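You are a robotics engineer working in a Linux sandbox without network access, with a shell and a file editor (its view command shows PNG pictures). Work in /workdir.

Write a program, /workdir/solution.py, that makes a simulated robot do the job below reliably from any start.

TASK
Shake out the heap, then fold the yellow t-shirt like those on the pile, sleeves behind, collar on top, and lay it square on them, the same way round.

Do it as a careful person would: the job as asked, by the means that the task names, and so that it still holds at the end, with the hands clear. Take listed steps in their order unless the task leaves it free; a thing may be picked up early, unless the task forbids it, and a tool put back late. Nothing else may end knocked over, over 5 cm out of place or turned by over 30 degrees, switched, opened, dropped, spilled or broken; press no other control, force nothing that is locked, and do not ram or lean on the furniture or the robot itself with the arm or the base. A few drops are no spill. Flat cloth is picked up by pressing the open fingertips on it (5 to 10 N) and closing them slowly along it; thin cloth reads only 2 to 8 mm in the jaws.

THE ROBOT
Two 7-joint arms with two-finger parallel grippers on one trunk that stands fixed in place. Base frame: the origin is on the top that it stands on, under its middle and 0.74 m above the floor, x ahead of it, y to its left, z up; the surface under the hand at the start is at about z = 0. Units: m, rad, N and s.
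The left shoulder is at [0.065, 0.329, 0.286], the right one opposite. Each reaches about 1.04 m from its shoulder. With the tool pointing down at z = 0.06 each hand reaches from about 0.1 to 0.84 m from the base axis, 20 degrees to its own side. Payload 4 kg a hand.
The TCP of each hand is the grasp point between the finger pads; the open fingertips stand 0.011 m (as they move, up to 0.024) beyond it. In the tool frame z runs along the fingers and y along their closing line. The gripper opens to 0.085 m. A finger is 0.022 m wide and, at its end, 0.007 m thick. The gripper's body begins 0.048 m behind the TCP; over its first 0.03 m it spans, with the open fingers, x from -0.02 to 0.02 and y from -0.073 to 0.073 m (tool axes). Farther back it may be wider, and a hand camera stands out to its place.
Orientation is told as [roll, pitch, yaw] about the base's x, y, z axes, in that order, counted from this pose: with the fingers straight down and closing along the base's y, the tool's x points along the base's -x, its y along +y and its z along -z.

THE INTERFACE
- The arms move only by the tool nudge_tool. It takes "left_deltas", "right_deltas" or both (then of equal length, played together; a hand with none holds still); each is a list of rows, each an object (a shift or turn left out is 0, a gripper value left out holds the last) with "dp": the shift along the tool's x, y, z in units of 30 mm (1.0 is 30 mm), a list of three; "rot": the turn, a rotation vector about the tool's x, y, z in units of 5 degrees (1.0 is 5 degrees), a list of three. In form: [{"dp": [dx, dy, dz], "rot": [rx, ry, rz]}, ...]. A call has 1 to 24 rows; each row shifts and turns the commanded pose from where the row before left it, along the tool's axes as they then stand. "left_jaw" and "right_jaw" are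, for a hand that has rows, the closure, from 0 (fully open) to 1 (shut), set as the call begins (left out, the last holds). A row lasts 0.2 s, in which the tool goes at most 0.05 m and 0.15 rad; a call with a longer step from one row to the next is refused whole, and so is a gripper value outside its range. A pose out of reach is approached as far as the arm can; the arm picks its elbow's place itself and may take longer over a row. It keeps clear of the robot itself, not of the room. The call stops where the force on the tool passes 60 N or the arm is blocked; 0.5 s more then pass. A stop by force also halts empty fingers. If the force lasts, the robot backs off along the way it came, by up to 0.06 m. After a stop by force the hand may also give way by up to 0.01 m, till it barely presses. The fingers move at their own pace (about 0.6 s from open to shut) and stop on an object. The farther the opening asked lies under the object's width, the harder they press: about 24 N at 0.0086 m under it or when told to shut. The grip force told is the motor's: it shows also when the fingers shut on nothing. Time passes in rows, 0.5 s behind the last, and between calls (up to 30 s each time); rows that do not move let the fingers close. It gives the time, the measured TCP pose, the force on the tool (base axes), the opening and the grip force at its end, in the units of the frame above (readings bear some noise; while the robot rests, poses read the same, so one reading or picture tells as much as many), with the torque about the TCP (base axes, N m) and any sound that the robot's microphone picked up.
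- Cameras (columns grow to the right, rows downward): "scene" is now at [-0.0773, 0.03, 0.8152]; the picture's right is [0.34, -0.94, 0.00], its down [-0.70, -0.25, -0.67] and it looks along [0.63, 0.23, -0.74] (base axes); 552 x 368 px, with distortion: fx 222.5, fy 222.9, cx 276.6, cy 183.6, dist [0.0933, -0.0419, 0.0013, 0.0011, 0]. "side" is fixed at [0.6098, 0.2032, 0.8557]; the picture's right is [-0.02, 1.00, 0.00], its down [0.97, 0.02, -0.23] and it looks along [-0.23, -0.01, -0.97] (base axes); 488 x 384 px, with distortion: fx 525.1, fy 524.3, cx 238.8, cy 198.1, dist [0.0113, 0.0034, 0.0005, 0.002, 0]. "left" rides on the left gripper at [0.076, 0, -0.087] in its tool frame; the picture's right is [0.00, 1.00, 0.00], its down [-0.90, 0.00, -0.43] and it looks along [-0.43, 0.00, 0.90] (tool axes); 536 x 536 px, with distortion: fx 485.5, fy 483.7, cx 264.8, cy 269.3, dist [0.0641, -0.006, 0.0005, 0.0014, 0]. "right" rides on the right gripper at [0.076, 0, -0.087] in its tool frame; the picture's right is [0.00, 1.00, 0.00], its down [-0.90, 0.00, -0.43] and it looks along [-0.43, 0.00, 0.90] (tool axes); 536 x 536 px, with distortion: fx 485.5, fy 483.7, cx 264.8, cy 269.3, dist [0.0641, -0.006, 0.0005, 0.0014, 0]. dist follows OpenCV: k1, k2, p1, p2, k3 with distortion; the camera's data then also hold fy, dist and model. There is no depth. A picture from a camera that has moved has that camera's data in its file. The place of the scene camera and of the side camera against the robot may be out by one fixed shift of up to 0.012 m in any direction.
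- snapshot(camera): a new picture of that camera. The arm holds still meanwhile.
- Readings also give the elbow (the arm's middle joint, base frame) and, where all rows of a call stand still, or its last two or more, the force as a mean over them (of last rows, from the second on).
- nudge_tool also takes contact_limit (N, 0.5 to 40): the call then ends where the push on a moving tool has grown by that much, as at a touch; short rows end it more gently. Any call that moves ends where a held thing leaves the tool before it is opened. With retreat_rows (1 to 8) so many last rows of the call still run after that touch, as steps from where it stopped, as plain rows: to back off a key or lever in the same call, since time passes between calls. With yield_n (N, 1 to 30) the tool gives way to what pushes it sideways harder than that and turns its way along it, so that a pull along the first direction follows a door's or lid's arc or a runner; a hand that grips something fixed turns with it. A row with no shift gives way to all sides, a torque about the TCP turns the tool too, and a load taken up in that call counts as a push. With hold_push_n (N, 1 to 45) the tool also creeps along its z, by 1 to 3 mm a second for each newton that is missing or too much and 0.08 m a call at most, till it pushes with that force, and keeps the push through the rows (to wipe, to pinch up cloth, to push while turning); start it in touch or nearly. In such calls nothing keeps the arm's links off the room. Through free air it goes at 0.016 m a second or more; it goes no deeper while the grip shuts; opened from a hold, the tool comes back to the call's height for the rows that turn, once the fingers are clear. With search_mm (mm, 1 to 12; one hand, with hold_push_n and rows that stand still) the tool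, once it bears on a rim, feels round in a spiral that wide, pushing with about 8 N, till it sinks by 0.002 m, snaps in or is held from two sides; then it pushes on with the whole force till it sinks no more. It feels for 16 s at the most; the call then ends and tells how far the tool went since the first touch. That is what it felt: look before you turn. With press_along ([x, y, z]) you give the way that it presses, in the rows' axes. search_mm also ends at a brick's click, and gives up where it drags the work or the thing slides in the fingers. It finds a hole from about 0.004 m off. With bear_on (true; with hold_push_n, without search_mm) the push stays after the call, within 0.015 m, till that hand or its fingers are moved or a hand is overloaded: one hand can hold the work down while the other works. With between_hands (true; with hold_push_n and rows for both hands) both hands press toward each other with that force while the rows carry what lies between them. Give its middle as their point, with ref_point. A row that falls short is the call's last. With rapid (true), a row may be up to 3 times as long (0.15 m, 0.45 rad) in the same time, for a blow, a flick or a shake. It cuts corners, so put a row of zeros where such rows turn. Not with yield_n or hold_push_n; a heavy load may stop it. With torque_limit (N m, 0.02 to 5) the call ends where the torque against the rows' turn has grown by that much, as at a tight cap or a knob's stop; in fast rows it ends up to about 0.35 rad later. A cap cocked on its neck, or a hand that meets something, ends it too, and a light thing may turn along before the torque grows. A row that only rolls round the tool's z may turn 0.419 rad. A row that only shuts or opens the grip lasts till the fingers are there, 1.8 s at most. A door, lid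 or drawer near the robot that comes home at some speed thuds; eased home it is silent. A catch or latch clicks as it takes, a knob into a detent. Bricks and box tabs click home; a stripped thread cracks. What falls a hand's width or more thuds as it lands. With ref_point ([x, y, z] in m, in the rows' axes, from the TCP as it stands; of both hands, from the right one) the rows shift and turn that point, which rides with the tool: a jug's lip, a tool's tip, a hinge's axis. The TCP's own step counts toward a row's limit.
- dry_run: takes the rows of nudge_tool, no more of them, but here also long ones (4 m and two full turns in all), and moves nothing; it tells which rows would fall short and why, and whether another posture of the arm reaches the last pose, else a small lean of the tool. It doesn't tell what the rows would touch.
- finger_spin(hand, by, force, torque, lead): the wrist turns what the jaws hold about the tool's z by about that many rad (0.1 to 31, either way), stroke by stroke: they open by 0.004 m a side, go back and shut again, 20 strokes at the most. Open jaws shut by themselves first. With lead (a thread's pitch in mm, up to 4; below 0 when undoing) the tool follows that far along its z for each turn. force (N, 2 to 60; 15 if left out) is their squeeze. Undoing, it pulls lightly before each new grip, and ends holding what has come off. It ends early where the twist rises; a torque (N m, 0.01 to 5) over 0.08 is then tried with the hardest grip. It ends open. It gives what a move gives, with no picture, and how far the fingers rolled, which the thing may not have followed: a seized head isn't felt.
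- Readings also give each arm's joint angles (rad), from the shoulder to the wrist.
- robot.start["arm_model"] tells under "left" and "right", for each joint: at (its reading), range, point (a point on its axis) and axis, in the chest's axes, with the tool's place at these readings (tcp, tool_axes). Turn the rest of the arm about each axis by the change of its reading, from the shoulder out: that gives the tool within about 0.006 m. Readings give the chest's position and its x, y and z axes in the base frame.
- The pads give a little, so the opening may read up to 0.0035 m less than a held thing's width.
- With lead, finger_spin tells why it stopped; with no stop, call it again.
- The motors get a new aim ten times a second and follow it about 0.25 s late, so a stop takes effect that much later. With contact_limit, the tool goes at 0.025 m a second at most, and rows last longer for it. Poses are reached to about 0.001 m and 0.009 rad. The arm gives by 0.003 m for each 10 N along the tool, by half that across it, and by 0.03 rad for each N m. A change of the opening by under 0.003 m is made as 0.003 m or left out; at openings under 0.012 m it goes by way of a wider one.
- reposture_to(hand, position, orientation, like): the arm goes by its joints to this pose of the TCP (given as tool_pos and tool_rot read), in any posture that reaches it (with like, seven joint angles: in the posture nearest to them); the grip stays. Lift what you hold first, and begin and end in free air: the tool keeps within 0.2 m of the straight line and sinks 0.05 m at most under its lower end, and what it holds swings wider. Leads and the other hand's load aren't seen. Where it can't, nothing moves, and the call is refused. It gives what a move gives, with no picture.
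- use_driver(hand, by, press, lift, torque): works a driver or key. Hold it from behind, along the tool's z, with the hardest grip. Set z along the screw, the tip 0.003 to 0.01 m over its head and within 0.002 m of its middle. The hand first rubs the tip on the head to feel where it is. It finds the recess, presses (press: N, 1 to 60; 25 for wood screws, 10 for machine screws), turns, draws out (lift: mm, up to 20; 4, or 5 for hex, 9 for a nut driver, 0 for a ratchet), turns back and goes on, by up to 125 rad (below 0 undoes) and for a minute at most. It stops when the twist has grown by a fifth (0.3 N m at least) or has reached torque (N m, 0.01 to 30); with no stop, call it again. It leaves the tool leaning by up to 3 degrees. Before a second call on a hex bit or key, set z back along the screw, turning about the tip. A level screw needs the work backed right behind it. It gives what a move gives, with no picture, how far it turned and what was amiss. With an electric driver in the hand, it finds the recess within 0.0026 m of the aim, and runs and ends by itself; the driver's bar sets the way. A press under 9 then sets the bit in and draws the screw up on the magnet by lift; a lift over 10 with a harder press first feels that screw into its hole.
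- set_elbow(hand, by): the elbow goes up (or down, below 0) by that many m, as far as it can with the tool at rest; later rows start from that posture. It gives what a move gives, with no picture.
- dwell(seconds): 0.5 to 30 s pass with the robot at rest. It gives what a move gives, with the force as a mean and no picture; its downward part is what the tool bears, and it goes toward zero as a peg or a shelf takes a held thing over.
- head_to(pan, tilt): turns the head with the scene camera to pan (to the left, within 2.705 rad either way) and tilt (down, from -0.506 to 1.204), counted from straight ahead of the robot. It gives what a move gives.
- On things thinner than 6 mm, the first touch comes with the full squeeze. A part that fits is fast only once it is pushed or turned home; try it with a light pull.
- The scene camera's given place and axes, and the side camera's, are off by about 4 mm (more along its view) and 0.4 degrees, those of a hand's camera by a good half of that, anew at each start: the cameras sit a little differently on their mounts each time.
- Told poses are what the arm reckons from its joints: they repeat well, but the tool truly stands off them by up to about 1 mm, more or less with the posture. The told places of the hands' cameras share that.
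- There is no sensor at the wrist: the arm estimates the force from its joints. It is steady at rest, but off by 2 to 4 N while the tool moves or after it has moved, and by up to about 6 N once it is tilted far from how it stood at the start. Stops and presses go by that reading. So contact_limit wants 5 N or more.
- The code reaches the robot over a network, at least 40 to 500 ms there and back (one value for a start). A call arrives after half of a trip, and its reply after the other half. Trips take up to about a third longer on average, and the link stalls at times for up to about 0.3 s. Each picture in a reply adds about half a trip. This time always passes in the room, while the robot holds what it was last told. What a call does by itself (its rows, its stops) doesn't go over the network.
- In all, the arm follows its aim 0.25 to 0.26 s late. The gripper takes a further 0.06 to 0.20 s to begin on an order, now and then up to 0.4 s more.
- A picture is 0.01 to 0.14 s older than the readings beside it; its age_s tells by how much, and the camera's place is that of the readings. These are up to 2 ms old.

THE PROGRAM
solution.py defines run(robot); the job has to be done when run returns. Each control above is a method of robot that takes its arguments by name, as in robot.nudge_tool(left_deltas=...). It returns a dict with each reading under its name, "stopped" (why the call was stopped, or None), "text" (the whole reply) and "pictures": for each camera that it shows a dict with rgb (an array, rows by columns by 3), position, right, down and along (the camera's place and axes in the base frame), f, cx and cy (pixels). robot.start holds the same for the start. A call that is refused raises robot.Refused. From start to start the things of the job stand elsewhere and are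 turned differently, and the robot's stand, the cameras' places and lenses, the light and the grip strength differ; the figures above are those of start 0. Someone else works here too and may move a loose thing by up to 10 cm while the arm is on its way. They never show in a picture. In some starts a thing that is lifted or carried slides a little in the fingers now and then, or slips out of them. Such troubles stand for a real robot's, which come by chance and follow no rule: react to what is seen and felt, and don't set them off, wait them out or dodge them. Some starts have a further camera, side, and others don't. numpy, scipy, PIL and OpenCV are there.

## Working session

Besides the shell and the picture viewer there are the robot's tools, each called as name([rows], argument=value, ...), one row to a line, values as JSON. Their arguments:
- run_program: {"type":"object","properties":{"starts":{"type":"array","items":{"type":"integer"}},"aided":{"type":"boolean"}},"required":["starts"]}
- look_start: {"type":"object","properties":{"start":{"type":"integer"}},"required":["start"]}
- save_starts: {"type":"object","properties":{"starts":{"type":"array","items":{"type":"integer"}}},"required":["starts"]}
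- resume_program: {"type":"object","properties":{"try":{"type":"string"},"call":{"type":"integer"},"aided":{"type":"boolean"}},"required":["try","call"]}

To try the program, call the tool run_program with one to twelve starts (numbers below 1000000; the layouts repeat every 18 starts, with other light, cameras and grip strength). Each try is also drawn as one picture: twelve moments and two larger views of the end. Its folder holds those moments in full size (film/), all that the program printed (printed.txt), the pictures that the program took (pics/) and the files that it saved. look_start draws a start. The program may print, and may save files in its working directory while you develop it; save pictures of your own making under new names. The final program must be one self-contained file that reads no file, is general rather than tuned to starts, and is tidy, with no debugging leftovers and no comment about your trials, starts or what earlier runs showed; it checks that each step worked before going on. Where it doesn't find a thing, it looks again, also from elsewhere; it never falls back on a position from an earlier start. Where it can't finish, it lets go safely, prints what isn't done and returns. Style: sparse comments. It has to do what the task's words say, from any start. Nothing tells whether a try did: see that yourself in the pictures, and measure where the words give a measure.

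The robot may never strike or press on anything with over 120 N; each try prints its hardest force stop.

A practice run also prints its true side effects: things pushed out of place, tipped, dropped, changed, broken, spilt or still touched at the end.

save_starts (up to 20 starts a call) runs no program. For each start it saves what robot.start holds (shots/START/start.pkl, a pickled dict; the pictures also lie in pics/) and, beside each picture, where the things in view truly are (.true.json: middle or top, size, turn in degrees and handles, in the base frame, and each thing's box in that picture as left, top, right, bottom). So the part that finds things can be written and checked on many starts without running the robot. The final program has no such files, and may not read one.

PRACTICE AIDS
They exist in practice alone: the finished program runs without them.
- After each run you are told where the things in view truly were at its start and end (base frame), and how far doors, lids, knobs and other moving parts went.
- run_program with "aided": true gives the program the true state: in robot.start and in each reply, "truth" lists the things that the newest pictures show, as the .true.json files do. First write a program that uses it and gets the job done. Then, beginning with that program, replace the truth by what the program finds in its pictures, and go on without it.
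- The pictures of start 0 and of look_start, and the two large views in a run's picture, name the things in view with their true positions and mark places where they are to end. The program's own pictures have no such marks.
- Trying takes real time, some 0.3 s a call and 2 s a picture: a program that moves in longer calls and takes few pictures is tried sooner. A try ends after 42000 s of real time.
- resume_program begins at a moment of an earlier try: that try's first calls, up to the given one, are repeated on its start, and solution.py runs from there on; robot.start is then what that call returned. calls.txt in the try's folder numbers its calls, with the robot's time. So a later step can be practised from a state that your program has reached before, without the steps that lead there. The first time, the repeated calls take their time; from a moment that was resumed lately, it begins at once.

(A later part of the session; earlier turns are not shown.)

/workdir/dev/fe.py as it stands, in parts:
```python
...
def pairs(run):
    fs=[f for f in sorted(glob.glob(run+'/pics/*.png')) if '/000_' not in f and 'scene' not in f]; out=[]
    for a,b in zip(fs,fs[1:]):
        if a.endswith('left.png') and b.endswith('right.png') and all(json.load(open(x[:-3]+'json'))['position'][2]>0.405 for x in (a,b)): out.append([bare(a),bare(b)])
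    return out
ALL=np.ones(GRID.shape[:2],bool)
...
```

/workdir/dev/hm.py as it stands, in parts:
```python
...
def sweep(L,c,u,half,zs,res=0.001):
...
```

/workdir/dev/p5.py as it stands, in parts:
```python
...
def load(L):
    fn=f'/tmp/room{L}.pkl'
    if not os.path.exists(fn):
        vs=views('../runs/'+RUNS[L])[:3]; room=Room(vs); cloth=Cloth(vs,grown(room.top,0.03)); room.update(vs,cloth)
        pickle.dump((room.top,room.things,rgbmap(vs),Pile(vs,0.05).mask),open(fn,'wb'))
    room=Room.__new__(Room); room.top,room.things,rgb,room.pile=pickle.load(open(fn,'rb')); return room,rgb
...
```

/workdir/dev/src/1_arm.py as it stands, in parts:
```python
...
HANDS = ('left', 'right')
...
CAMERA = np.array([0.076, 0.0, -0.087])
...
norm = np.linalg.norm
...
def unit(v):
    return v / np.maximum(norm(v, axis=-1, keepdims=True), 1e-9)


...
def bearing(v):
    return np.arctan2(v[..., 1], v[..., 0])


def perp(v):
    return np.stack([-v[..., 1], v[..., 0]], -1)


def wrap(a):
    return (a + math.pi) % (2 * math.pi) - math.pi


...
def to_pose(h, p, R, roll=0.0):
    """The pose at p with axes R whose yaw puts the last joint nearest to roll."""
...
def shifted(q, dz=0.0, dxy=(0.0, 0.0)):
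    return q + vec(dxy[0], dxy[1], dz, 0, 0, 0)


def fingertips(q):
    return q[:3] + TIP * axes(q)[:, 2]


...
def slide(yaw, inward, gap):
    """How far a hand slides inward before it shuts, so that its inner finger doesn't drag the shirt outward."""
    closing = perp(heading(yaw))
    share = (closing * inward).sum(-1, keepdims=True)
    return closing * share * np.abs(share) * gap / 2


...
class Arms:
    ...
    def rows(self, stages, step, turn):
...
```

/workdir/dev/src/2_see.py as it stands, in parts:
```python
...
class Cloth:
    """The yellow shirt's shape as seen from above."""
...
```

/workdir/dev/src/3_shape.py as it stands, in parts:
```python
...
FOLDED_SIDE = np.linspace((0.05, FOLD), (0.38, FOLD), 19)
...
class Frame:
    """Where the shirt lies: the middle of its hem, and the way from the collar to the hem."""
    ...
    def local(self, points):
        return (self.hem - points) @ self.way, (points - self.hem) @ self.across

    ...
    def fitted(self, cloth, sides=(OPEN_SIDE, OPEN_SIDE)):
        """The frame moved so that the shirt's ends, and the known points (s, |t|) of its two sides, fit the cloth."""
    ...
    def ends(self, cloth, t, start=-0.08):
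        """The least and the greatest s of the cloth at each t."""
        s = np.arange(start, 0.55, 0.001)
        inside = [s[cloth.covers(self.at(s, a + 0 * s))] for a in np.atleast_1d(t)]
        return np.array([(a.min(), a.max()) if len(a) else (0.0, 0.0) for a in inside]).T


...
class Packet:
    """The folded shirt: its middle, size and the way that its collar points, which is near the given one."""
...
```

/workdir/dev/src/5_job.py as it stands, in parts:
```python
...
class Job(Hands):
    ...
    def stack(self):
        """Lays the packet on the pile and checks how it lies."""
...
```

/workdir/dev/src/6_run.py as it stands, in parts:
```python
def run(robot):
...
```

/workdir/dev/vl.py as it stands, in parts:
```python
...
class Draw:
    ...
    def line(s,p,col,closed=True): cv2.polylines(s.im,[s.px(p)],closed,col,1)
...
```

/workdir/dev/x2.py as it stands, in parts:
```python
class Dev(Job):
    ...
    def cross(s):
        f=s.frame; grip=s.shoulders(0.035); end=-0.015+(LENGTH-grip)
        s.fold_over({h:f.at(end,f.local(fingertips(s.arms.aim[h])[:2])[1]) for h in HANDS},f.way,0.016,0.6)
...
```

```bash
cd /workdir/dev; for r in 001 002 003 004 005 006 007 008 009 010 011 012 013 014 015 016; do for d in ../runs/${r}_*; do [ -f $d/log.txt ] && echo -n "$(basename $d):$(grep -o '\[[0-9.]*|[0-9]*\]' $d/log.txt | tail -1) "; done; echo; done | cut -c1-260; grep -A40 "carry_packet/bring_packet" ../runs/016_start345/log.txt | cut -c1-170 | head -60
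```

```text
007_start18:[19.5|91] 007_start19:[23.8|116] 007_start20:[24.8|117] 007_start21:[17.0|82] 007_start22:[25.7|114] 007_start23:[20.5|101] 007_start25:[21.0|94] 007_start27:[18.3|86] 007_start29:[18.6|90] 007_start30:[18.2|90] 007_start32:[22.6|102] 007_start35:[
008_start100:[237.9|4533] 008_start101:[231.5|4149] 008_start119:[225.5|4469] 008_start28:[157.4|3138] 008_start43:[179.9|3433] 008_start46:[186.4|3965] 008_start47:[193.7|3684] 008_start61:[220.6|4114] 008_start64:[212.5|4256] 008_start65:[224.6|4218] 008_sta
009_start216:[197.9|5233] 009_start217:[41.4|1636] 009_start218:[202.2|5103] 009_start219:[203.1|5093] 009_start220:[242.6|5805] 009_start221:[247.0|5488] 009_start222:[213.1|5548] 009_start224:[49.4|1703] 009_start225:[225.6|5141] 009_start228:[192.6|5184] 00
010_start216:[35.4|103] 010_start217:[29.4|86] 010_start218:[34.3|105] 
011_start235:[532.1|13414] 011_start236:[320.5|8103] 011_start238:[582.3|13441] 011_start241:[524.0|12301] 011_start242:[231.4|6211] 011_start243:[448.4|10353] 011_start244:[376.2|9269] 011_start245:[548.8|12359] 011_start247:[213.5|5690] 011_start249:[242.4|6
012_start252:[388.4|8723] 012_start253:[395.1|7989] 012_start254:[301.6|6801] 012_start255:[387.2|8170] 012_start256:[386.8|7899] 012_start258:[386.7|8455] 012_start259:[381.3|9680] 012_start260:[377.8|7862] 012_start261:[395.6|8486] 012_start262:[375.6|8354] 
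013_start270:[219.0|6500] 013_start273:[206.3|6318] 013_start274:[292.1|7083] 013_start278:[229.1|6977] 013_start282:[238.0|6780] 013_start283:[234.1|6673] 013_start284:[326.1|7783] 013_start286:[322.5|7519] 013_start287:[332.1|8124] 013_start288:[245.7|7095] 
014_start306:[275.4|6102] 014_start307:[269.7|6055] 014_start308:[352.0|6789] 014_start309:[245.6|5877] 014_start310:[237.2|5609] 014_start312:[267.1|5749] 014_start313:[249.2|5948] 014_start314:[279.8|6292] 014_start315:[305.4|6169] 014_start320:[315.8|6618] 
015_start325:[441.9|11011] 015_start327:[287.2|7307] 015_start328:[248.3|7134] 015_start329:[421.5|9876] 015_start330:[247.2|6895] 015_start332:[333.8|7640] 015_start334:[76.8|1395] 015_start335:[243.1|6496] 015_start336:[310.3|7584] 015_start337:[260.1|7166] 
016_start342:[253.5|5933] 016_start343:[253.2|5533] 016_start344:[240.4|5460] 016_start345:[261.3|5940] 016_start347:[268.8|6157] 016_start349:[265.0|6048] 016_start350:[258.0|5771] 016_start351:[302.5|6253] 016_start352:[218.7|5222] 016_start356:[284.8|6264] 
111 [235.8|5358] nudge stack/stack/attempt/attempt/logged/carry_packet/bring_packet 16
      l [0.1516, -0.0883, 0.2696] [92, 0, -14] F[0.8, -0.4, -0.3] w0.0069 q[0.74, 0.23, -0.68, 1.81, 0.13, 0.92, 0.08]
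      r [0.1681, -0.231, 0.2687] [-274, -28, 0] F[0.5, 1.3, -0.3] w0.0076 q[0.51, 0.0, 0.14, 2.12, -0.17, 1.48, -1.96]
112 snap left
113 snap right
114 [239.7|5622] nudge stack/stack/attempt/attempt/logged/carry_packet/lay_packet 11
      l [0.3111, -0.0847, 0.0962] [92, -34, -8] F[0.5, -3.0, 0.2] w0.0069 q[0.37, 1.01, -0.68, 1.37, 0.02, 1.2, 0.66]
      r [0.3165, -0.2276, 0.0954] [-274, -34, 6] F[-0.4, 2.1, -0.6] w0.0076 q[0.3, 0.68, 0.2, 1.89, -0.3, 1.2, -1.55]
115 [242.4|5720] nudge stack/stack/attempt/attempt/logged/carry_packet/lay_packet/let_go 7
      l [0.3387, -0.0831, 0.1813] [92, -34, -8] F[-0.5, -0.9, -1.9] w0.0396 q[0.36, 0.93, -0.7, 1.21, -0.01, 1.43, 0.63]
      r [0.3443, -0.2269, 0.182] [-274, -34, 6] F[0.8, 0.9, 0.7] w0.0405 q[0.3, 0.57, 0.22, 1.72, -0.26, 1.47, -1.62]
116 [245.4|5766] nudge stack/stack/pat 8
      l [0.3116, -0.0876, 0.0995] [92, 0, -14] F[0.0, -1.6, -0.5] w0.0496 q[0.6, 0.63, -0.49, 1.87, 0.3, 0.52, 0.32]
      r [0.3158, -0.2078, 0.0989] [-274, 0, 7] F[2.3, -1.3, 0.2] w0.0504 q[0.44, 0.3, 0.15, 2.37, -0.37, 0.46, -1.6]
117 [246.7|5808] nudge stack/stack/pat 4
      l [0.3111, -0.0884, 0.0925] [92, 0, -14] F[-1.2, -0.5, -0.5] w0.0496 q[0.61, 0.64, -0.48, 1.87, 0.3, 0.5, 0.31]
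      r [0.3155, -0.2069, 0.0939] [-274, 0, 7] F[0.5, -1.0, -0.8] w0.0504 q[0.43, 0.32, 0.14, 2.38, -0.39, 0.44, -1.59]
118 [248.0|5836] nudge stack/stack/pat 3
      l [0.3119, -0.087, 0.1556] [92, 0, -14] F[-0.7, -0.6, 0.7] w0.0496 q[0.55, 0.54, -0.56, 1.8, 0.23, 0.68, 0.36]
      r [0.316, -0.2082, 0.1546] [-274, 0, 7] F[2.0, 0.2, 1.8] w0.0504 q[0.51, 0.15, 0.22, 2.29, -0.24, 0.68, -1.75]
119 [249.6|5855] nudge stack/stack/pat 5
      l [0.2446, -0.0893, 0.1014] [92, -7, -14] F[-1.7, 0.1, -1.6] w0.0496 q[0.6, 0.63, -0.57, 1.92, 0.2, 0.54, 0.32]
      r [0.2487, -0.211, 0.0994] [-274, -7, 7] F[2.7, -0.3, 0.3] w0.0504 q[0.48, 0.27, 0.16, 2.46, -0.39, 0.53, -1.62]
120 [251.0|5891] nudge stack/stack/pat 4
      l [0.2433, -0.0912, 0.0944] [92, -7, -14] F[-0.1, 0.2, -0.1] w0.0496 q[0.62, 0.64, -0.56, 1.92, 0.2, 0.52, 0.31]
      r [0.2485, -0.2099, 0.0954] [-274, -7, 7] F[0.1, -1.3, 0.7] w0.0504 q[0.47, 0.28, 0.15, 2.46, -0.4, 0.51, -1.61]
121 [252.3|5916] nudge stack/stack/pat 3
      l [0.2453, -0.0896, 0.1557] [92, -7, -14] F[0.9, 0.6, -0.1] w0.0496 q[0.55, 0.53, -0.64, 1.85, 0.14, 0.69, 0.35]
      r [0.2493, -0.2106, 0.1548] [-274, -7, 7] F[0.7, 1.6, 1.9] w0.0504 q[0.53, 0.1, 0.2, 2.37, -0.25, 0.77, -1.79]
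122 [256.5|5926] nudge stack/stack/see_packet/see_packet/see_cloth/see_cloth/look/travel 9
      l [0.3187, -0.04, 0.4664] [79, -12, -35] F[0.8, 0.2, -0.5] w0.0853 q[-0.2, 0.26, -1.01, 1.37, -0.36, 1.36, 1.03]
      r [0.3564, -0.26, 0.393] [-108, -7, 36] F[1.7, 0.2, -0.4] w0.0853 q[-0.51, 0.11, -0.22, 1.66, -0.53, 1.69, 1.57]
123 [258.7|5930] repos stack/stack/see_packet/see_packet/see_cloth/see_cloth/look/unwind/reposture 0
      l [0.3174, -0.0399, 0.4657] [79, -12, -34] F[1.0, -3.2, -2.1] w0.0853 q[0.16, 0.17, -0.48, 1.38, -0.53, 1.43, 1.16]
      r [0.3562, -0.2598, 0.3927] [-108, -8, 36] F[1.7, 0.3, -0.5] w0.0853 q[-0.51, 0.11, -0.21, 1.66, -0.53, 1.69, 1.57]
124 snap left
125 snap right
# packet [ 0.2572 -0.1532] 6.0 size 0.220 0.187 fill 0.90 motif 34 beyond [[-1, 7], [11, -2], [-7, 12], [5, -7]]
# DONE
126 [261.3|5940] nudge travel 7
      l [0.3795, 0.4992, 0.2971] [203, 0, 0] F[0.8, -2.1, -0.3] w0.0853 q[-0.39, 0.15, 0.12, 1.73, -0.03, 1.27, 0.12]
```

```bash
cd /workdir/dev; cat > cf.py <<'EOF'
# cross fold: where the fingertips pinched (strip frame), and the overshoot of the top layer
from chk import *
from multiprocessing import Pool
def pose(h,f):
    j=json.load(open(f[:-3]+'json')); r,d,al=(np.array(j[k]) for k in ('right','down','along')); x=unit(-0.903*d-0.43*al); z=unit(-0.43*d+0.903*al)
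    R=np.stack([x,np.cross(z,x),z],-1); return to_pose(h,np.array(j['position'])-R@CAMERA,R)
def low(run):
    fs=[f for f in sorted(glob.glob(run+'/pics/*.png')) if '/000_' not in f and 'scene' not in f]; out=[]
    for a,b in zip(fs,fs[1:]):
        if a.endswith('left.png') and b.endswith('right.png'):
            qs=[pose(h,f) for h,f in zip(HANDS,(a,b))]; tips=[fingertips(q) for q in qs]
            if all(0.07<t[2]<0.105 for t in tips) and 0.1<norm(tips[0]-tips[1])<0.2: out.append((int(os.path.basename(a)[:3]),qs,tips))
    return out
def one(run):
    Ls=pairs(run); out=[]
    for n,qs,tips in low(run):
        bef=[L for L in Ls if L[0].n<n][-1]; aft=[L for L in Ls if L[0].n>n]
        try:
            C=Cloth(bef,ALL)
            if not(0.06<C.area<0.09) or C.motif>0.001: continue
            mid=(tips[0]+tips[1])[:2]/2; way=unit(C.middle-mid); f=Frame(C.middle+way*0.21,way).fitted(C,(FOLDED_SIDE,FOLDED_SIDE))
            C1=Cloth(aft[1],ALL,0.015); K=Packet(C1,f.way)
            if C1.motif<0.001: continue
        except Exception as e: continue
        st=[f.local(fingertips(shifted(q,0,slide(q[3],f.way,0.043)))[:2]) for q in qs]
        e=f.ends(C,[0.054,-0.054,0.0]); s=f.local(K.middle)[0]; fold=s+K.length/2; col=s-K.length/2
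        sh=f.ends(C,[x[1] for x in st])[1]
        out.append((col,run[8:],'tips s %.0f %.0f t %.0f %.0f edge %.0f %.0f collar %.0f %.0f hem %.0f | fold %.0f collar at %.0f  turn %+.1f yaw off %+.0f %+.0f'%(st[0][0]*1e3,st[1][0]*1e3,st[0][1]*1e3,st[1][1]*1e3,*sh*1e3,*e[1][:2]*1e3,e[0].mean()*1e3,fold*1e3,col*1e3,math.degrees(wrap(bearing(K.way)-bearing(f.way))),*[math.degrees(wrap(2*(q[3]-bearing(perp(f.way))))/2) for q in qs]),[np.mean([x[0] for x in st]),e[1][:2].mean(),fold,col]))
    return out
if __name__=='__main__':
    R=sum(Pool(2).map(one,sorted(glob.glob('../runs/01[45689]_start*'))),[])
    for r in sorted(R): print(*r[1:3])
    X=np.array([r[3] for r in R]); print(X.mean(0),X.std(0)); print(np.corrcoef(X.T).round(2)); print(np.polyfit(X[:,0],X[:,3],1),np.polyfit(X[:,0],X[:,2],1))
EOF
OMP_NUM_THREADS=1 python3 cf.py
```

```text
019_start394 tips s 384 380 t 74 -73 edge 424 419 collar 435 430 hem 2 | fold 183 collar at -55  turn +0.6 yaw off +6 +5
014_start320 tips s 379 383 t 79 -74 edge 418 426 collar 436 436 hem -1 | fold 185 collar at -52  turn +1.1 yaw off -17 +0
019_start389 tips s 379 389 t 70 -69 edge 422 430 collar 432 441 hem -2 | fold 189 collar at -48  turn +1.4 yaw off -12 +0
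014_start313 tips s 377 381 t 75 -70 edge 417 423 collar 426 429 hem 3 | fold 186 collar at -42  turn +2.0 yaw off +17 +0
016_start345 tips s 375 385 t 72 -72 edge 416 427 collar 433 437 hem 0 | fold 189 collar at -39  turn +1.4 yaw off -17 -6
019_start380 tips s 383 384 t 72 -74 edge 425 424 collar 436 437 hem -2 | fold 192 collar at -39  turn +2.0 yaw off +0 +6
016_start349 tips s 376 390 t 74 -61 edge 414 427 collar 430 433 hem 0 | fold 185 collar at -38  turn +0.0 yaw off +6 +0
014_start314 tips s 383 383 t 63 -69 edge 424 420 collar 430 428 hem 7 | fold 185 collar at -38  turn +3.7 yaw off +0 +17
016_start347 tips s 376 385 t 78 -76 edge 416 425 collar 435 438 hem -2 | fold 189 collar at -37  turn +2.3 yaw off -11 -11
014_start312 tips s 379 387 t 72 -68 edge 420 426 collar 433 433 hem -1 | fold 190 collar at -37  turn +1.7 yaw off +6 +0
016_start351 tips s 378 384 t 72 -76 edge 420 425 collar 432 437 hem -1 | fold 190 collar at -36  turn +2.3 yaw off -17 +0
014_start307 tips s 382 391 t 73 -68 edge 422 433 collar 435 439 hem -1 | fold 190 collar at -36  turn +1.7 yaw off +0 +17
018_start361 tips s 376 389 t 72 -69 edge 418 430 collar 431 441 hem 0 | fold 191 collar at -35  turn +1.1 yaw off +0 +17
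018_start370 tips s 368 388 t 74 -69 edge 408 426 collar 422 431 hem 2 | fold 187 collar at -34  turn +1.4 yaw off +0 -0
019_start382 tips s 384 385 t 78 -75 edge 423 425 collar 438 436 hem -3 | fold 193 collar at -34  turn +0.0 yaw off -11 +0
018_start375 tips s 383 390 t 73 -68 edge 421 427 collar 435 435 hem -3 | fold 193 collar at -34  turn +1.7 yaw off -6 +0
015_start325 tips s 384 387 t 62 -60 edge 426 426 collar 432 432 hem 1 | fold 194 collar at -31  turn +0.6 yaw off +0 +17
016_start358 tips s 384 385 t 75 -76 edge 422 422 collar 436 432 hem -3 | fold 191 collar at -31  turn +4.0 yaw off -17 -5
014_start310 tips s 378 382 t 73 -73 edge 420 422 collar 434 435 hem 0 | fold 193 collar at -31  turn +1.7 yaw off -6 -0
016_start344 tips s 394 386 t 67 -78 edge 433 424 collar 441 439 hem -3 | fold 195 collar at -30  turn -0.3 yaw off -0 +6
019_start393 tips s 378 386 t 75 -73 edge 420 427 collar 432 435 hem -1 | fold 197 collar at -30  turn +1.1 yaw off -6 -0
014_start315 tips s 384 387 t 73 -73 edge 422 425 collar 435 435 hem -1 | fold 195 collar at -30  turn -1.7 yaw off -17 -0
019_start384 tips s 382 391 t 75 -65 edge 422 430 collar 435 436 hem -2 | fold 198 collar at -29  turn +0.6 yaw off -17 -0
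016_start359 tips s 383 388 t 71 -74 edge 424 426 collar 439 436 hem -3 | fold 194 collar at -29  turn +0.6 yaw off -17 -6
019_start395 tips s 384 386 t 71 -73 edge 427 425 collar 438 436 hem -3 | fold 195 collar at -28  turn -0.6 yaw off -11 +0
014_start323 tips s 380 386 t 74 -71 edge 421 429 collar 436 435 hem -2 | fold 193 collar at -28  turn +2.3 yaw off -17 -6
018_start371 tips s 377 388 t 74 -71 edge 421 431 collar 432 438 hem -2 | fold 195 collar at -28  turn +0.6 yaw off -11 +0
018_start374 tips s 368 384 t 80 -73 edge 406 425 collar 420 435 hem 2 | fold 193 collar at -27  turn +1.7 yaw off -17 +18
014_start306 tips s 376 387 t 75 -73 edge 418 426 collar 434 436 hem 0 | fold 198 collar at -26  turn +1.1 yaw off -17 -0
018_start374 tips s 367 382 t 76 -68 edge 406 423 collar 417 423 hem 8 | fold 192 collar at -26  turn -2.9 yaw off -17 -12
016_start342 tips s 375 384 t 73 -68 edge 415 424 collar 427 429 hem 2 | fold 198 collar at -26  turn -1.7 yaw off -11 +6
016_start350 tips s 380 393 t 74 -65 edge 421 431 collar 436 439 hem 0 | fold 192 collar at -24  turn -0.6 yaw off -12 -5
019_start390 tips s 380 378 t 70 -72 edge 419 417 collar 428 435 hem 2 | fold 200 collar at -24  turn -0.3 yaw off -11 -0
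018_start373 tips s 387 388 t 73 -72 edge 425 427 collar 437 434 hem -2 | fold 201 collar at -24  turn -2.0 yaw off -11 -0
018_start362 tips s 388 386 t 66 -68 edge 429 424 collar 433 432 hem -1 | fold 192 collar at -24  turn +2.6 yaw off -6 +6
016_start356 tips s 380 389 t 68 -69 edge 422 428 collar 430 437 hem 4 | fold 193 collar at -24  turn +0.9 yaw off -11 +17
014_start322 tips s 383 383 t 67 -71 edge 422 423 collar 430 431 hem 1 | fold 198 collar at -24  turn +1.1 yaw off -17 -0
018_start365 tips s 377 385 t 71 -72 edge 418 427 collar 429 436 hem 0 | fold 195 collar at -23  turn +1.7 yaw off -17 -11
019_start380 tips s 384 384 t 73 -74 edge 426 422 collar 432 435 hem -1 | fold 198 collar at -23  turn +3.2 yaw off -0 +6
018_start366 tips s 381 380 t 68 -72 edge 421 421 collar 431 430 hem 1 | fold 195 collar at -23  turn +0.9 yaw off -17 +0
019_start386 tips s 383 386 t 68 -71 edge 424 423 collar 431 433 hem -1 | fold 199 collar at -23  turn +2.3 yaw off -6 +0
015_start328 tips s 382 387 t 76 -73 edge 420 426 collar 435 438 hem -4 | fold 197 collar at -22  turn +6.0 yaw off -12 -0
014_start308 tips s 381 388 t 75 -74 edge 423 426 collar 434 436 hem -3 | fold 202 collar at -22  turn -1.4 yaw off +0 +0
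018_start360 tips s 379 388 t 75 -75 edge 420 427 collar 436 438 hem -2 | fold 198 collar at -21  turn +2.0 yaw off -17 +6
015_start336 tips s 376 384 t 69 -66 edge 421 424 collar 431 433 hem -1 | fold 206 collar at -20  turn +2.9 yaw off -6 -0
015_start338 tips s 382 388 t 75 -74 edge 424 429 collar 432 433 hem -1 | fold 200 collar at -20  turn +1.7 yaw off -17 +17
015_start327 tips s 374 388 t 81 -72 edge 415 427 collar 434 435 hem 1 | fold 196 collar at -20  turn +0.0 yaw off -17 -6
019_start385 tips s 380 387 t 74 -70 edge 422 426 collar 435 434 hem -1 | fold 198 collar at -18  turn +0.0 yaw off -17 +0
016_start343 tips s 382 386 t 76 -76 edge 421 423 collar 435 436 hem -2 | fold 199 collar at -18  turn +2.3 yaw off +0 +17
014_start309 tips s 370 384 t 72 -67 edge 413 424 collar 427 434 hem 8 | fold 199 collar at -18  turn +2.3 yaw off -11 -0
016_start352 tips s 376 389 t 77 -68 edge 418 434 collar 435 444 hem -2 | fold 200 collar at -16  turn +0.0 yaw off -17 -0
015_start337 tips s 385 390 t 70 -64 edge 426 431 collar 437 435 hem 0 | fold 202 collar at -16  turn +2.3 yaw off -11 +0
015_start332 tips s 375 384 t 79 -73 edge 417 427 collar 434 437 hem -3 | fold 196 collar at -16  turn +5.2 yaw off -17 -12
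018_start372 tips s 371 380 t 73 -64 edge 413 417 collar 425 425 hem 8 | fold 202 collar at -14  turn -1.1 yaw off -17 +0
015_start330 tips s 384 386 t 69 -59 edge 422 431 collar 433 433 hem 0 | fold 198 collar at -14  turn -0.3 yaw off -17 -0
015_start335 tips s 384 387 t 65 -62 edge 425 427 collar 430 433 hem 2 | fold 199 collar at -14  turn +2.3 yaw off -0 +0
018_start364 tips s 377 390 t 72 -61 edge 416 428 collar 428 435 hem 4 | fold 197 collar at -12  turn -0.3 yaw off -0 +0
015_start339 tips s 381 388 t 74 -72 edge 421 429 collar 431 440 hem -2 | fold 203 collar at -9  turn +1.1 yaw off -17 +0
015_start329 tips s 375 383 t 71 -71 edge 418 422 collar 432 433 hem 1 | fold 199 collar at -8  turn +1.7 yaw off -17 -6
019_start381 tips s 379 390 t 73 -68 edge 420 430 collar 434 439 hem -1 | fold 201 collar at -7  turn +0.6 yaw off -17 -17
[ 0.38274626  0.43356667  0.19484256 -0.02670928] [0.00312695 0.00352546 0.00502238 0.00999964]
[[ 1.    0.67  0.13  0.03]
 [ 0.67  1.    0.1  -0.05]
 [ 0.13  0.1   1.    0.84]
 [ 0.03 -0.05  0.84  1.  ]]
[ 0.09544324 -0.06323982] [0.21351242 0.11312148]
```

```bash
which gcc cc g++ clang tcc rustc; python3 -c "import numba" ; python3 -c "import mujoco"; nproc
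```

```text
2
which: no gcc in (/usr/local/sbin:/usr/local/bin:/usr/sbin:/usr/bin:/sbin:/bin)
which: no cc in (/usr/local/sbin:/usr/local/bin:/usr/sbin:/usr/bin:/sbin:/bin)
which: no g++ in (/usr/local/sbin:/usr/local/bin:/usr/sbin:/usr/bin:/sbin:/bin)
which: no clang in (/usr/local/sbin:/usr/local/bin:/usr/sbin:/usr/bin:/sbin:/bin)
which: no tcc in (/usr/local/sbin:/usr/local/bin:/usr/sbin:/usr/bin:/sbin:/bin)
which: no rustc in (/usr/local/sbin:/usr/local/bin:/usr/sbin:/usr/bin:/sbin:/bin)
Traceback (most recent call last):
  File "<string>", line 1, in <module>
    import numba
ModuleNotFoundError: No module named 'numba'
```

```bash
mkdir -p /workdir/dev/toy; cd /workdir/dev/toy; cat > rod.py <<'EOF'
# my own 2-D toy: a strip held in a loop between two fingers, laid down and released
import mujoco, numpy as np, math, itertools
class Toy:
    def __init__(s,a=0.035,flap=0.0,Lb=0.018,mu=0.8,muf=1.0,l=0.012,r=0.002,hang=0.155):
        s.a,s.hang,s.r,s.flap=a,hang,r,flap; w=0.06/0.22; B=w*9.81*Lb**3
        n1=round((hang+a)/l); n2=max(1,round((a+flap)/l)); s.seg=[(hang+a)/n1]*n1+[2*r+0.0004]+[(a+flap)/n2]*n2; s.n1=n1
        xml='';
        for i,d in enumerate(s.seg):
            k=B/l*(2 if i in(n1,n1+1) else 1)
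            j='<joint type="slide" axis="1 0 0"/><joint type="slide" axis="0 0 1"/><joint axis="0 1 0"/>' if i==0 else f'<joint axis="0 1 0" stiffness="{k}" damping="{k*0.03+2e-6}" armature="2e-8"/>'
            xml+=f'<body pos="{s.seg[i-1] if i else 0} 0 0">{j}<geom type="capsule" fromto="0 0 0 {d} 0 0" size="{r}" mass="{w*d}" friction="{mu}"/>'
        xml+='<site name="e" pos="%f 0 0"/>'%s.seg[-1]+'</body>'*len(s.seg)
        fing=lambda k:f'<body gravcomp="1"><joint name="f{k}" type="slide" axis="{k} 0 0" armature="1"/><geom type="box" pos="{k*0.0035} 0 0.035" size="0.0035 0.011 0.035" mass="0.01" friction="{muf}" priority="1" contype="2" conaffinity="0"/></body>'
        s.m=mujoco.MjModel.from_xml_string(f'''<mujoco><option timestep="0.001" integrator="implicitfast" cone="elliptic" impratio="5" viscosity="0.01"/>
<default><geom solref="0.004 1" contype="1" conaffinity="3"/></default><worldbody><geom type="plane" size="1 1 1" friction="{mu}" conaffinity="1"/>{xml}
<body gravcomp="1"><inertial pos="0 0 0" mass="1" diaginertia=".01 .01 .01"/><joint name="x" type="slide" axis="1 0 0"/><joint name="z" type="slide" axis="0 0 1"/><joint name="t" axis="0 1 0"/>{fing(-1)}{fing(1)}</body></worldbody>
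<actuator><position joint="x" kp="10000" kv="200"/><position joint="z" kp="5000" kv="150"/><position joint="t" kp="100" kv="2"/><position joint="f-1" kp="5000" kv="140"/><position joint="f1" kp="5000" kv="140"/></actuator></mujoco>''')
        s.d=mujoco.MjData(s.m); s.total=hang+2*a+flap+2*r
    def start(s):
        d=s.d; z=s.hang+0.03; d.qpos[:]=0; d.qpos[:3]=-s.r-0.0002,z-s.hang,-math.pi/2; d.qpos[2+s.n1]=d.qpos[3+s.n1]=math.pi/2
        s.c=np.array([0,z,0,4*s.r-0.002]); d.qpos[-5:]=0,z,0,2*s.r+0.0002,2*s.r+0.0002; s.go(s.c,0.3); s.frames=[]
    def go(s,c,T):
        c=np.array(c,float); n=int(T/0.01)
        for i in range(n):
            u=s.c+(c-s.c)*(i+1)/n; s.d.ctrl[:]=u[0],u[1],u[2],u[3]/2,u[3]/2; mujoco.mj_step(s.m,s.d,10)
        s.c=c
        if hasattr(s,'frames'): s.frames.append((s.pts(),s.d.qpos[-5:].copy()))
    def pts(s): return np.r_[s.d.xpos[1:1+len(s.seg)][:,[0,2]],s.d.site_xpos[:,[0,2]]]
    def lay(s,lean=0.6,z=0.013,fwd=0.008,last=None):
        h=s.hang; w=s.c[3]; up=lambda t:0.008*abs(math.sin(t))
        for a,k,dz in ((1.54,1,0),(1.1,.93,.008),(.7,.9,.008),(.35,.91,.008)):
            t=lean*math.cos(a); s.go((k*h*math.cos(a),dz+k*h*math.sin(a)+up(t),t,w),0.5)
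        t=lean if last is None else last; s.go((h+fwd,z+up(t),t,w),0.5); s.go(s.c,0.3)
    def save(s): return s.d.qpos.copy(),s.d.qvel.copy(),s.c.copy()
    def load(s,st): s.d.qpos[:],s.d.qvel[:],s.c=st[0],st[1],st[2].copy(); s.frames=[]
    def release(s,gap=0.04,shift=0.002,sweep=(0.018,0.013),lift=0.002,up=0.01):
        x,z,t,w=s.c; dip=lift+gap/2*abs(math.sin(t))
        s.go((x+shift,z+dip,t,gap),0.6); s.go((x+shift+sweep[0],z+dip+sweep[1],t,gap),max(0.4,sweep[0]/0.1)); s.go((x+shift+sweep[0]+up,z+dip+sweep[1]+0.055,t,gap),0.4); s.go(s.c,0.3)
    def pat(s,x):
        s.go((x,0.08,0,0.05),0.2); s.go((x,0.008,0,0.05),0.6); s.go((x,0.08,0,0.05),0.4); s.go(s.c,0.2)
    def result(s):
        p=s.pts(); return s.total-(p[:,0].max()-p[0,0]),p[0,0]
def draw(rows,fn):
    import cv2
    W,H=230,130; im=np.full((H*len(rows),W*max(len(f) for _,f in rows),3),255,np.uint8)
    for i,(name,fr) in enumerate(rows):
        for j,(p,q) in enumerate(fr):
            P=lambda a:np.int32(np.c_[j*W+(a[:,0]-0.09)*1200,i*H+H-10-a[:,1]*1200]); pp=p[p[:,0]>0.09] if (p[:,0]>0.09).sum()>1 else p
            cv2.line(im,(j*W,i*H+H-10),(j*W+W-10,i*H+H-10),(200,150,100)); cv2.polylines(im,[P(pp)],False,(0,150,220),3)
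            R=np.array([[math.cos(q[2]),-math.sin(q[2])],[math.sin(q[2]),math.cos(q[2])]])
            for k,o in((-1,q[3]),(1,q[4])): cv2.polylines(im,[P(np.array([(k*o,0),(k*(o+.007),0),(k*(o+.007),.04),(k*o,.04)])@R+q[:2])],True,(0,0,0))
        cv2.putText(im,name,(2,i*H+14),0,0.45,(0,0,200))
    cv2.imwrite(fn,im)
if __name__=='__main__':
    import time; t0=time.time(); rows=[]
    for Lb in (0.012,0.016,0.02,0.025,0.03):
      for mu in (0.5,1.0):
        out=[]
        for a in (0.02,0.025,0.03,0.035,0.045):
            T=Toy(a=a,Lb=Lb,mu=mu); T.start(); T.lay(); T.frames=T.frames[-1:]; T.release(); r1=T.result(); T.pat(T.total-0.05); r=T.result(); out.append('%3.0f/%3.0f(%+3.0f)'%(r1[0]*1e3,r[0]*1e3,r[1]*1e3))
            if a==0.035 and mu==1: rows.append((f'Lb {Lb}',T.frames[:4]+T.frames[-3:-2]+T.frames[-1:]))
        print(Lb,mu,*out)
    draw(rows,'../v/a.png'); print(time.time()-t0)
EOF
python3 rod.py
```

```text
0.012 0.5  48/ 48(+28)  49/ 49(+26)  51/ 51(+27)  75/ 73(+28)  94/ 94(+24)
0.012 1.0  48/ 48(+23)  54/ 54(+22)  65/ 65(+23)  73/ 72(+23)  91/ 82(+24)
0.016 0.5  -0/ -0(+25)  -0/ -0(+23)  24/ 21(+23)  -0/ -0(+26)  97/ 98(+25)
0.016 1.0  -0/ -0(+21)  20/ 20(+19)  24/ 25(+20)  -0/ -0(+22)  84/ 93(+21)
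0.02 0.5  -0/ -0(+15)  -0/ -0(+18)  -0/ -0(+17)  -0/ -0(+17)  -0/ -0(+19)
0.02 1.0  -0/ -0(+14)  21/ -0(+12)  27/ 27(+12)  -0/ -0(+15)  -0/ -0(+14)
0.025 0.5  -0/ -0(+11)  -0/ -0(+12)  -0/ -0(+12)  -0/ -0(+13)  -0/ -0(+12)
0.025 1.0  -0/ -0(+10)  -0/ -0( +9)  -0/ -0(+10)  -0/ -0(+10)  -0/ -0( +9)
0.03 0.5  -0/ -0( +2)  -0/ -0( +8)  -0/ -0(+11)  -0/ -0(+11)  -0/ -0(+10)
0.03 1.0  -0/ -0(+10)  -0/ -0( +9)  -0/ -0(+10)  -0/ -0(+10)  -0/ -0(+10)
35.453423261642456
```

View /workdir/dev/v/a.png

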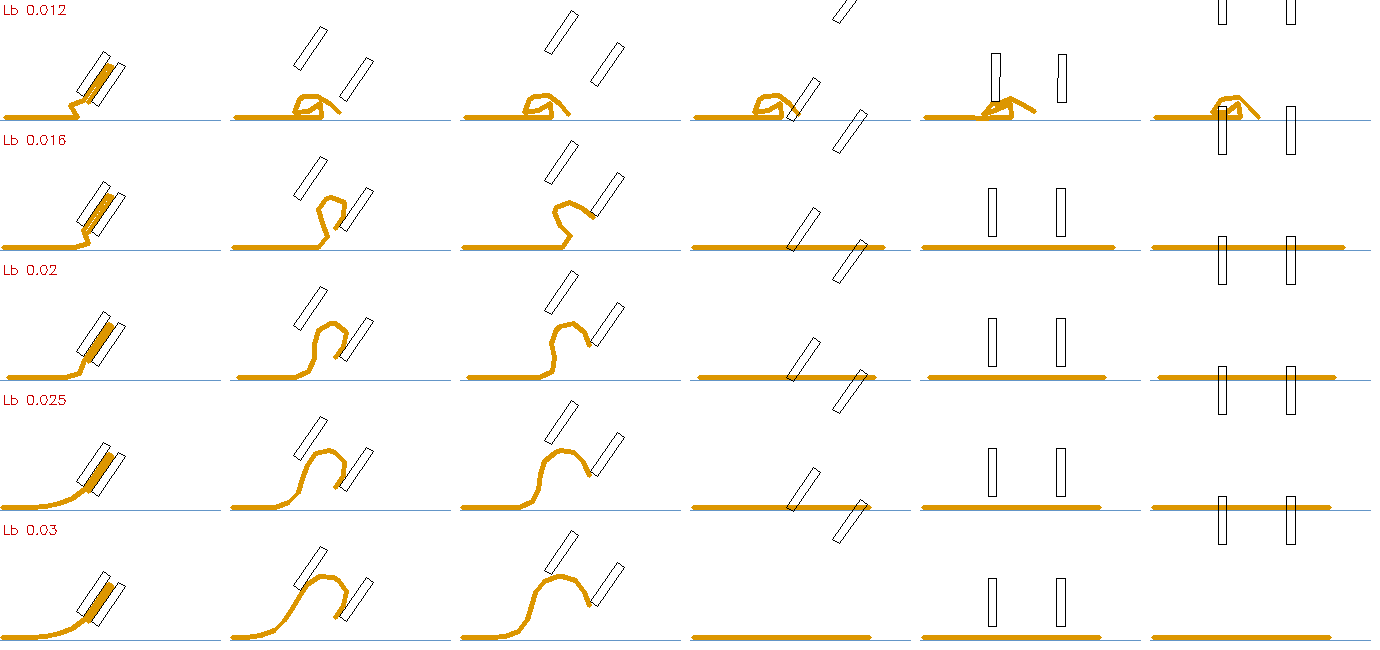

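```bash
cd /workdir/dev/toy; cat > cmp.py <<'EOF'
from rod import *
from multiprocessing import Pool
import sys
rng=np.random.default_rng(1)
ENS=[dict(a=rng.uniform(.022,.042),flap=rng.choice([-.004,0,0,.005,.012]),Lb=rng.uniform(.014,.024),mu=rng.uniform(.4,1.1),muf=rng.uniform(.7,1.3),l=rng.choice([.011,.014,.018])) for _ in range(int(sys.argv[2]) if len(sys.argv)>2 else 40)]
exec(open(sys.argv[1]).read())
def one(p):
    T=Toy(**p); out=[]; cache={}
    for lay,rel in V:
        key=str(lay)
        if key not in cache: T.d=mujoco.MjData(T.m); T.start(); T.lay(**lay); cache[key]=T.save(),T.pts()[0,0]
        T.load(cache[key][0]); g=2*p['a']
        rel(T,g) if callable(rel) else T.release(**eval(rel))
        r=T.result(); out.append((r[0],r[1]-cache[key][1],r[1]))
    return out
if __name__=='__main__':
    R=np.array(Pool(2).map(one,ENS))
    for i,(lay,rel) in enumerate(V):
        print('fail %2.0f%% short %4.1f drag %4.1f/%4.1f fold %4.1f'%((R[:,i,0]>0.012).mean()*100,R[:,i,0].mean()*1e3,R[:,i,1].mean()*1e3,R[:,i,1].max()*1e3,R[:,i,2].mean()*1e3),''.join('x' if v>0.012 else '.' for v in R[:,i,0]),lay,rel if not callable(rel) else rel.__name__)
EOF
cat > v1.py <<'EOF'
V=[({},'{}')]
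for gap in (0.025,0.04,0.06,0.08):
    for sw in ('(0.018,0.013)','(0.04,0.0)','(0.06,0.0)'):
        V.append(({},f'dict(gap={gap},sweep={sw})'))
V+=[({},'dict(gap=0.04,sweep=(0.04,0.03))'),({},'dict(gap=0.025,sweep=(0.04,0.03))'),({},'dict(gap=0.06,shift=0.03,sweep=(0.01,0.01))')]
for lay in (dict(last=0.2),dict(last=0.0),dict(last=0.9),dict(z=0.025),dict(z=0.025,last=0.2)):
    V+=[(lay,'{}'),(lay,'dict(gap=0.04,shift=0.015,sweep=(0.03,0.0))'),(lay,'dict(gap=0.07,shift=0.03,sweep=(0.01,0.01))'),(lay,'dict(gap=0.025,sweep=(0.06,0.0))')]
EOF
time OMP_NUM_THREADS=1 python3 cmp.py v1.py 40
```

```text
fail 42% short 13.5 drag  0.1/ 0.8 fold 16.2 x.xx....x.xxx....x...xx...x..xx.x.x.x.x. {} {}
fail 28% short 13.2 drag  5.5/62.8 fold 21.6 x.x..x..x.x......x...x.x......x.x...x... {} dict(gap=0.025,sweep=(0.018,0.013))
fail 22% short 10.3 drag  8.2/70.0 fold 24.3 ..x.....x.x......x...x.x........x...x.x. {} dict(gap=0.025,sweep=(0.04,0.0))
fail 32% short 12.6 drag 11.6/90.2 fold 27.7 ..xx....x.x......x...x.x.....xx.x.x.x.x. {} dict(gap=0.025,sweep=(0.06,0.0))
fail 42% short 13.5 drag  0.1/ 0.8 fold 16.2 x.xx....x.xxx....x...xx...x..xx.x.x.x.x. {} dict(gap=0.04,sweep=(0.018,0.013))
fail 45% short 13.3 drag  0.0/ 0.2 fold 16.1 xxxx......xxx....x.x.xx...x..x..x.x.xxx. {} dict(gap=0.04,sweep=(0.04,0.0))
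fail 50% short 14.4 drag -0.0/ 0.2 fold 16.1 xxxx....x.xxx....x.x.xx...x..xx.x.x.xxx. {} dict(gap=0.04,sweep=(0.06,0.0))
fail 40% short 12.2 drag  0.1/ 0.7 fold 16.2 x.xx......xxx....x.x.xx...x..x..x.x.x.x. {} dict(gap=0.06,sweep=(0.018,0.013))
fail 42% short 13.0 drag  0.0/ 0.2 fold 16.1 x.xx....x.xxx....x.x.xx...x..x..x.x.x.x. {} dict(gap=0.06,sweep=(0.04,0.0))
fail 45% short 13.4 drag  0.0/ 0.2 fold 16.1 x.xx....x.xxx....x.x.xx...x..xx.x.x.x.x. {} dict(gap=0.06,sweep=(0.06,0.0))
fail 35% short 10.7 drag  0.1/ 0.4 fold 16.2 x.xx......xxx....x...xx...x..x..x...x.x. {} dict(gap=0.08,sweep=(0.018,0.013))
fail 42% short 12.7 drag  0.0/ 0.2 fold 16.1 x.xx......xxx....x.x.xx...x..xx.x.x.x.x. {} dict(gap=0.08,sweep=(0.04,0.0))
fail 42% short 12.7 drag  0.0/ 0.2 fold 16.1 x.xx......xxx....x.x.xx...x..xx.x.x.x.x. {} dict(gap=0.08,sweep=(0.06,0.0))
fail 28% short  9.2 drag  0.2/ 0.7 fold 16.3 x.x.......xx.....x...xx...x...x.x...x... {} dict(gap=0.04,sweep=(0.04,0.03))
fail 20% short 12.5 drag  9.6/104.8 fold 25.7 x.x.....x.x..........x.x........x...x... {} dict(gap=0.025,sweep=(0.04,0.03))
fail 32% short  9.3 drag  0.7/ 6.1 fold 16.8 x.xx......x.x....x...xx...x..x..x...x.x. {} dict(gap=0.06,shift=0.03,sweep=(0.01,0.01))
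fail 50% short 19.3 drag  0.1/ 0.7 fold 16.5 x.xx.x.x..xxx....xx..xx...x..xx.x.x.x.xx {'last': 0.2} {}
fail 45% short 16.2 drag  0.1/ 0.6 fold 16.5 xxxx...x..x.x....x.x.xx...x..xx.x.x.x.x. {'last': 0.2} dict(gap=0.04,shift=0.015,sweep=(0.03,0.0))
fail 48% short 17.6 drag  0.1/ 1.0 fold 16.5 xxxx...x..x.x....xx..xx...xx.xx.x.x.x.x. {'last': 0.2} dict(gap=0.07,shift=0.03,sweep=(0.01,0.01))
fail 52% short 25.6 drag 28.7/96.8 fold 45.1 x.xx....xxx.....xx..xx.x..xxxxx.xxx.x.x. {'last': 0.2} dict(gap=0.025,sweep=(0.06,0.0))
fail 57% short 22.3 drag  0.0/ 0.7 fold 16.5 xxxx.x.xx.xxx....xx..xx..x...xxxx.x.xxx. {'last': 0.0} {}
fail 52% short 19.4 drag  0.5/ 8.7 fold 17.0 xxxx.x.x..x.x....xx..xx..xx..xx.x.x.xxx. {'last': 0.0} dict(gap=0.04,shift=0.015,sweep=(0.03,0.0))
fail 57% short 21.1 drag  0.1/ 0.9 fold 16.6 xxxx.x.xx.x.x....xx..x...xxx.xxxx.x.xxx. {'last': 0.0} dict(gap=0.07,shift=0.03,sweep=(0.01,0.01))
fail 52% short 31.5 drag 48.7/98.1 fold 65.3 x.x.....xxx...x.xx.xxx.xx.xxx.x.xx..x.x. {'last': 0.0} dict(gap=0.025,sweep=(0.06,0.0))
fail 48% short 15.5 drag  0.1/ 0.7 fold 15.9 x.xx.x..x.xxx....x.x.xx...x..xx.x.x.x.x. {'last': 0.9} {}
fail 45% short 12.2 drag  1.2/ 6.1 fold 17.0 xxxx......x.x....x.x.xx...xx.x..x.x.xxx. {'last': 0.9} dict(gap=0.04,shift=0.015,sweep=(0.03,0.0))
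fail 32% short  9.2 drag  1.2/ 5.7 fold 17.0 x.x.......x.x....x.x.xx...x..x..x...x.x. {'last': 0.9} dict(gap=0.07,shift=0.03,sweep=(0.01,0.01))
fail 40% short 14.5 drag  7.8/95.2 fold 23.6 x.xx....x.x.x....x...x.x.....xx.x.x.xxx. {'last': 0.9} dict(gap=0.025,sweep=(0.06,0.0))
fail 57% short 27.2 drag  0.1/ 0.9 fold 17.1 x.xx.x.xx.x.x....xx..xx..xxx.xxxx.x.xxx. {'z': 0.025} {}
fail 45% short 16.8 drag  1.4/ 5.3 fold 18.4 x.xx.x..x.x.x....xx..x.....x.xxxx.x.x.x. {'z': 0.025} dict(gap=0.04,shift=0.015,sweep=(0.03,0.0))
fail 35% short 10.8 drag  1.5/ 5.6 fold 18.5 x.xx......x.x....x...x.....x.xx.x.x.x.x. {'z': 0.025} dict(gap=0.07,shift=0.03,sweep=(0.01,0.01))
fail 32% short 16.9 drag  8.5/102.9 fold 25.4 x.x..x..x.x......x...x.x......x.x...xxx. {'z': 0.025} dict(gap=0.025,sweep=(0.06,0.0))
fail 57% short 21.0 drag  0.1/ 0.7 fold 17.4 xxxx.x.xx.x.x....xx..xx..xx..xxxx.x.xxx. {'z': 0.025, 'last': 0.2} {}
fail 48% short 14.6 drag  0.2/ 1.4 fold 17.5 x.xx.x.xx.x.x....xx..x.......xxxx.x.xxx. {'z': 0.025, 'last': 0.2} dict(gap=0.04,shift=0.015,sweep=(0.03,0.0))
fail 38% short 12.8 drag  0.3/ 1.9 fold 17.5 x.xx.x.x..x.......x..x.......xxxx.x.x.x. {'z': 0.025, 'last': 0.2} dict(gap=0.07,shift=0.03,sweep=(0.01,0.01))
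fail 40% short 24.3 drag 24.8/105.0 fold 42.1 x.x.....xxx.....x...xx.x..x.x.x.xx..x.x. {'z': 0.025, 'last': 0.2} dict(gap=0.025,sweep=(0.06,0.0))
real	3m20.818s
user	6m14.528s
sys	0m0.131s
```

```bash
cd /workdir/dev/toy; sed -i 's/z=0.013,fwd=0.008/z=0.013,fwd=0.028/' rod.py; cat > show.py <<'EOF'
import sys; sys.argv=['x','v0.py','40']+sys.argv[1:]
open('v0.py','w').write('V=[]')
from cmp import *
rows=[]
for i,p in enumerate(ENS):
    T=Toy(**p); T.start(); T.lay(); T.frames=T.frames[-1:]; T.release(); r=T.result()
    if r[0]>0.012: print(i,{k:round(float(v),3) for k,v in p.items()},np.round(r,3)); rows.append((str(i),T.frames[:3]+[(T.frames[-1][0],T.frames[-1][1]*[1,1,1,1,1]+[9,0,0,0,0])]))
rows=[(a[0]+' '+b[0],a[1][:2]+a[1][3:]+b[1][:2]+b[1][3:]) for a,b in zip(rows[::2],rows[1::2])]
draw(rows,'../v/a.png')
EOF
python3 show.py
```

```text
0 {'a': 0.032, 'flap': 0.005, 'Lb': 0.015, 'mu': 1.064, 'muf': 0.887, 'l': 0.018} [0.043 0.029]
2 {'a': 0.037, 'flap': 0.012, 'Lb': 0.017, 'mu': 0.952, 'muf': 0.882, 'l': 0.014} [0.027 0.03 ]
3 {'a': 0.031, 'flap': 0.012, 'Lb': 0.018, 'mu': 0.542, 'muf': 0.857, 'l': 0.011} [0.028 0.03 ]
10 {'a': 0.036, 'flap': 0.005, 'Lb': 0.016, 'mu': 0.962, 'muf': 0.815, 'l': 0.018} [0.045 0.028]
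11 {'a': 0.024, 'flap': 0.0, 'Lb': 0.023, 'mu': 1.014, 'muf': 0.983, 'l': 0.018} [0.029 0.031]
12 {'a': 0.027, 'flap': 0.012, 'Lb': 0.02, 'mu': 0.904, 'muf': 1.201, 'l': 0.011} [0.026 0.03 ]
17 {'a': 0.023, 'flap': 0.005, 'Lb': 0.016, 'mu': 0.663, 'muf': 0.89, 'l': 0.018} [0.022 0.031]
21 {'a': 0.029, 'flap': 0.012, 'Lb': 0.016, 'mu': 1.097, 'muf': 0.846, 'l': 0.014} [0.029 0.028]
22 {'a': 0.027, 'flap': 0.0, 'Lb': 0.017, 'mu': 0.934, 'muf': 1.119, 'l': 0.011} [0.021 0.03 ]
26 {'a': 0.028, 'flap': 0.012, 'Lb': 0.024, 'mu': 0.942, 'muf': 1.175, 'l': 0.014} [0.026 0.029]
29 {'a': 0.038, 'flap': 0.012, 'Lb': 0.022, 'mu': 0.768, 'muf': 0.789, 'l': 0.011} [0.028 0.03 ]
32 {'a': 0.03, 'flap': 0.012, 'Lb': 0.02, 'mu': 0.886, 'muf': 1.013, 'l': 0.018} [0.035 0.03 ]
34 {'a': 0.037, 'flap': 0.012, 'Lb': 0.02, 'mu': 0.667, 'muf': 0.929, 'l': 0.014} [0.025 0.03 ]
36 {'a': 0.037, 'flap': 0.012, 'Lb': 0.016, 'mu': 1.034, 'muf': 0.71, 'l': 0.014} [0.053 0.029]
38 {'a': 0.038, 'flap': 0.005, 'Lb': 0.018, 'mu': 0.933, 'muf': 0.716, 'l': 0.014} [0.025 0.029]
```

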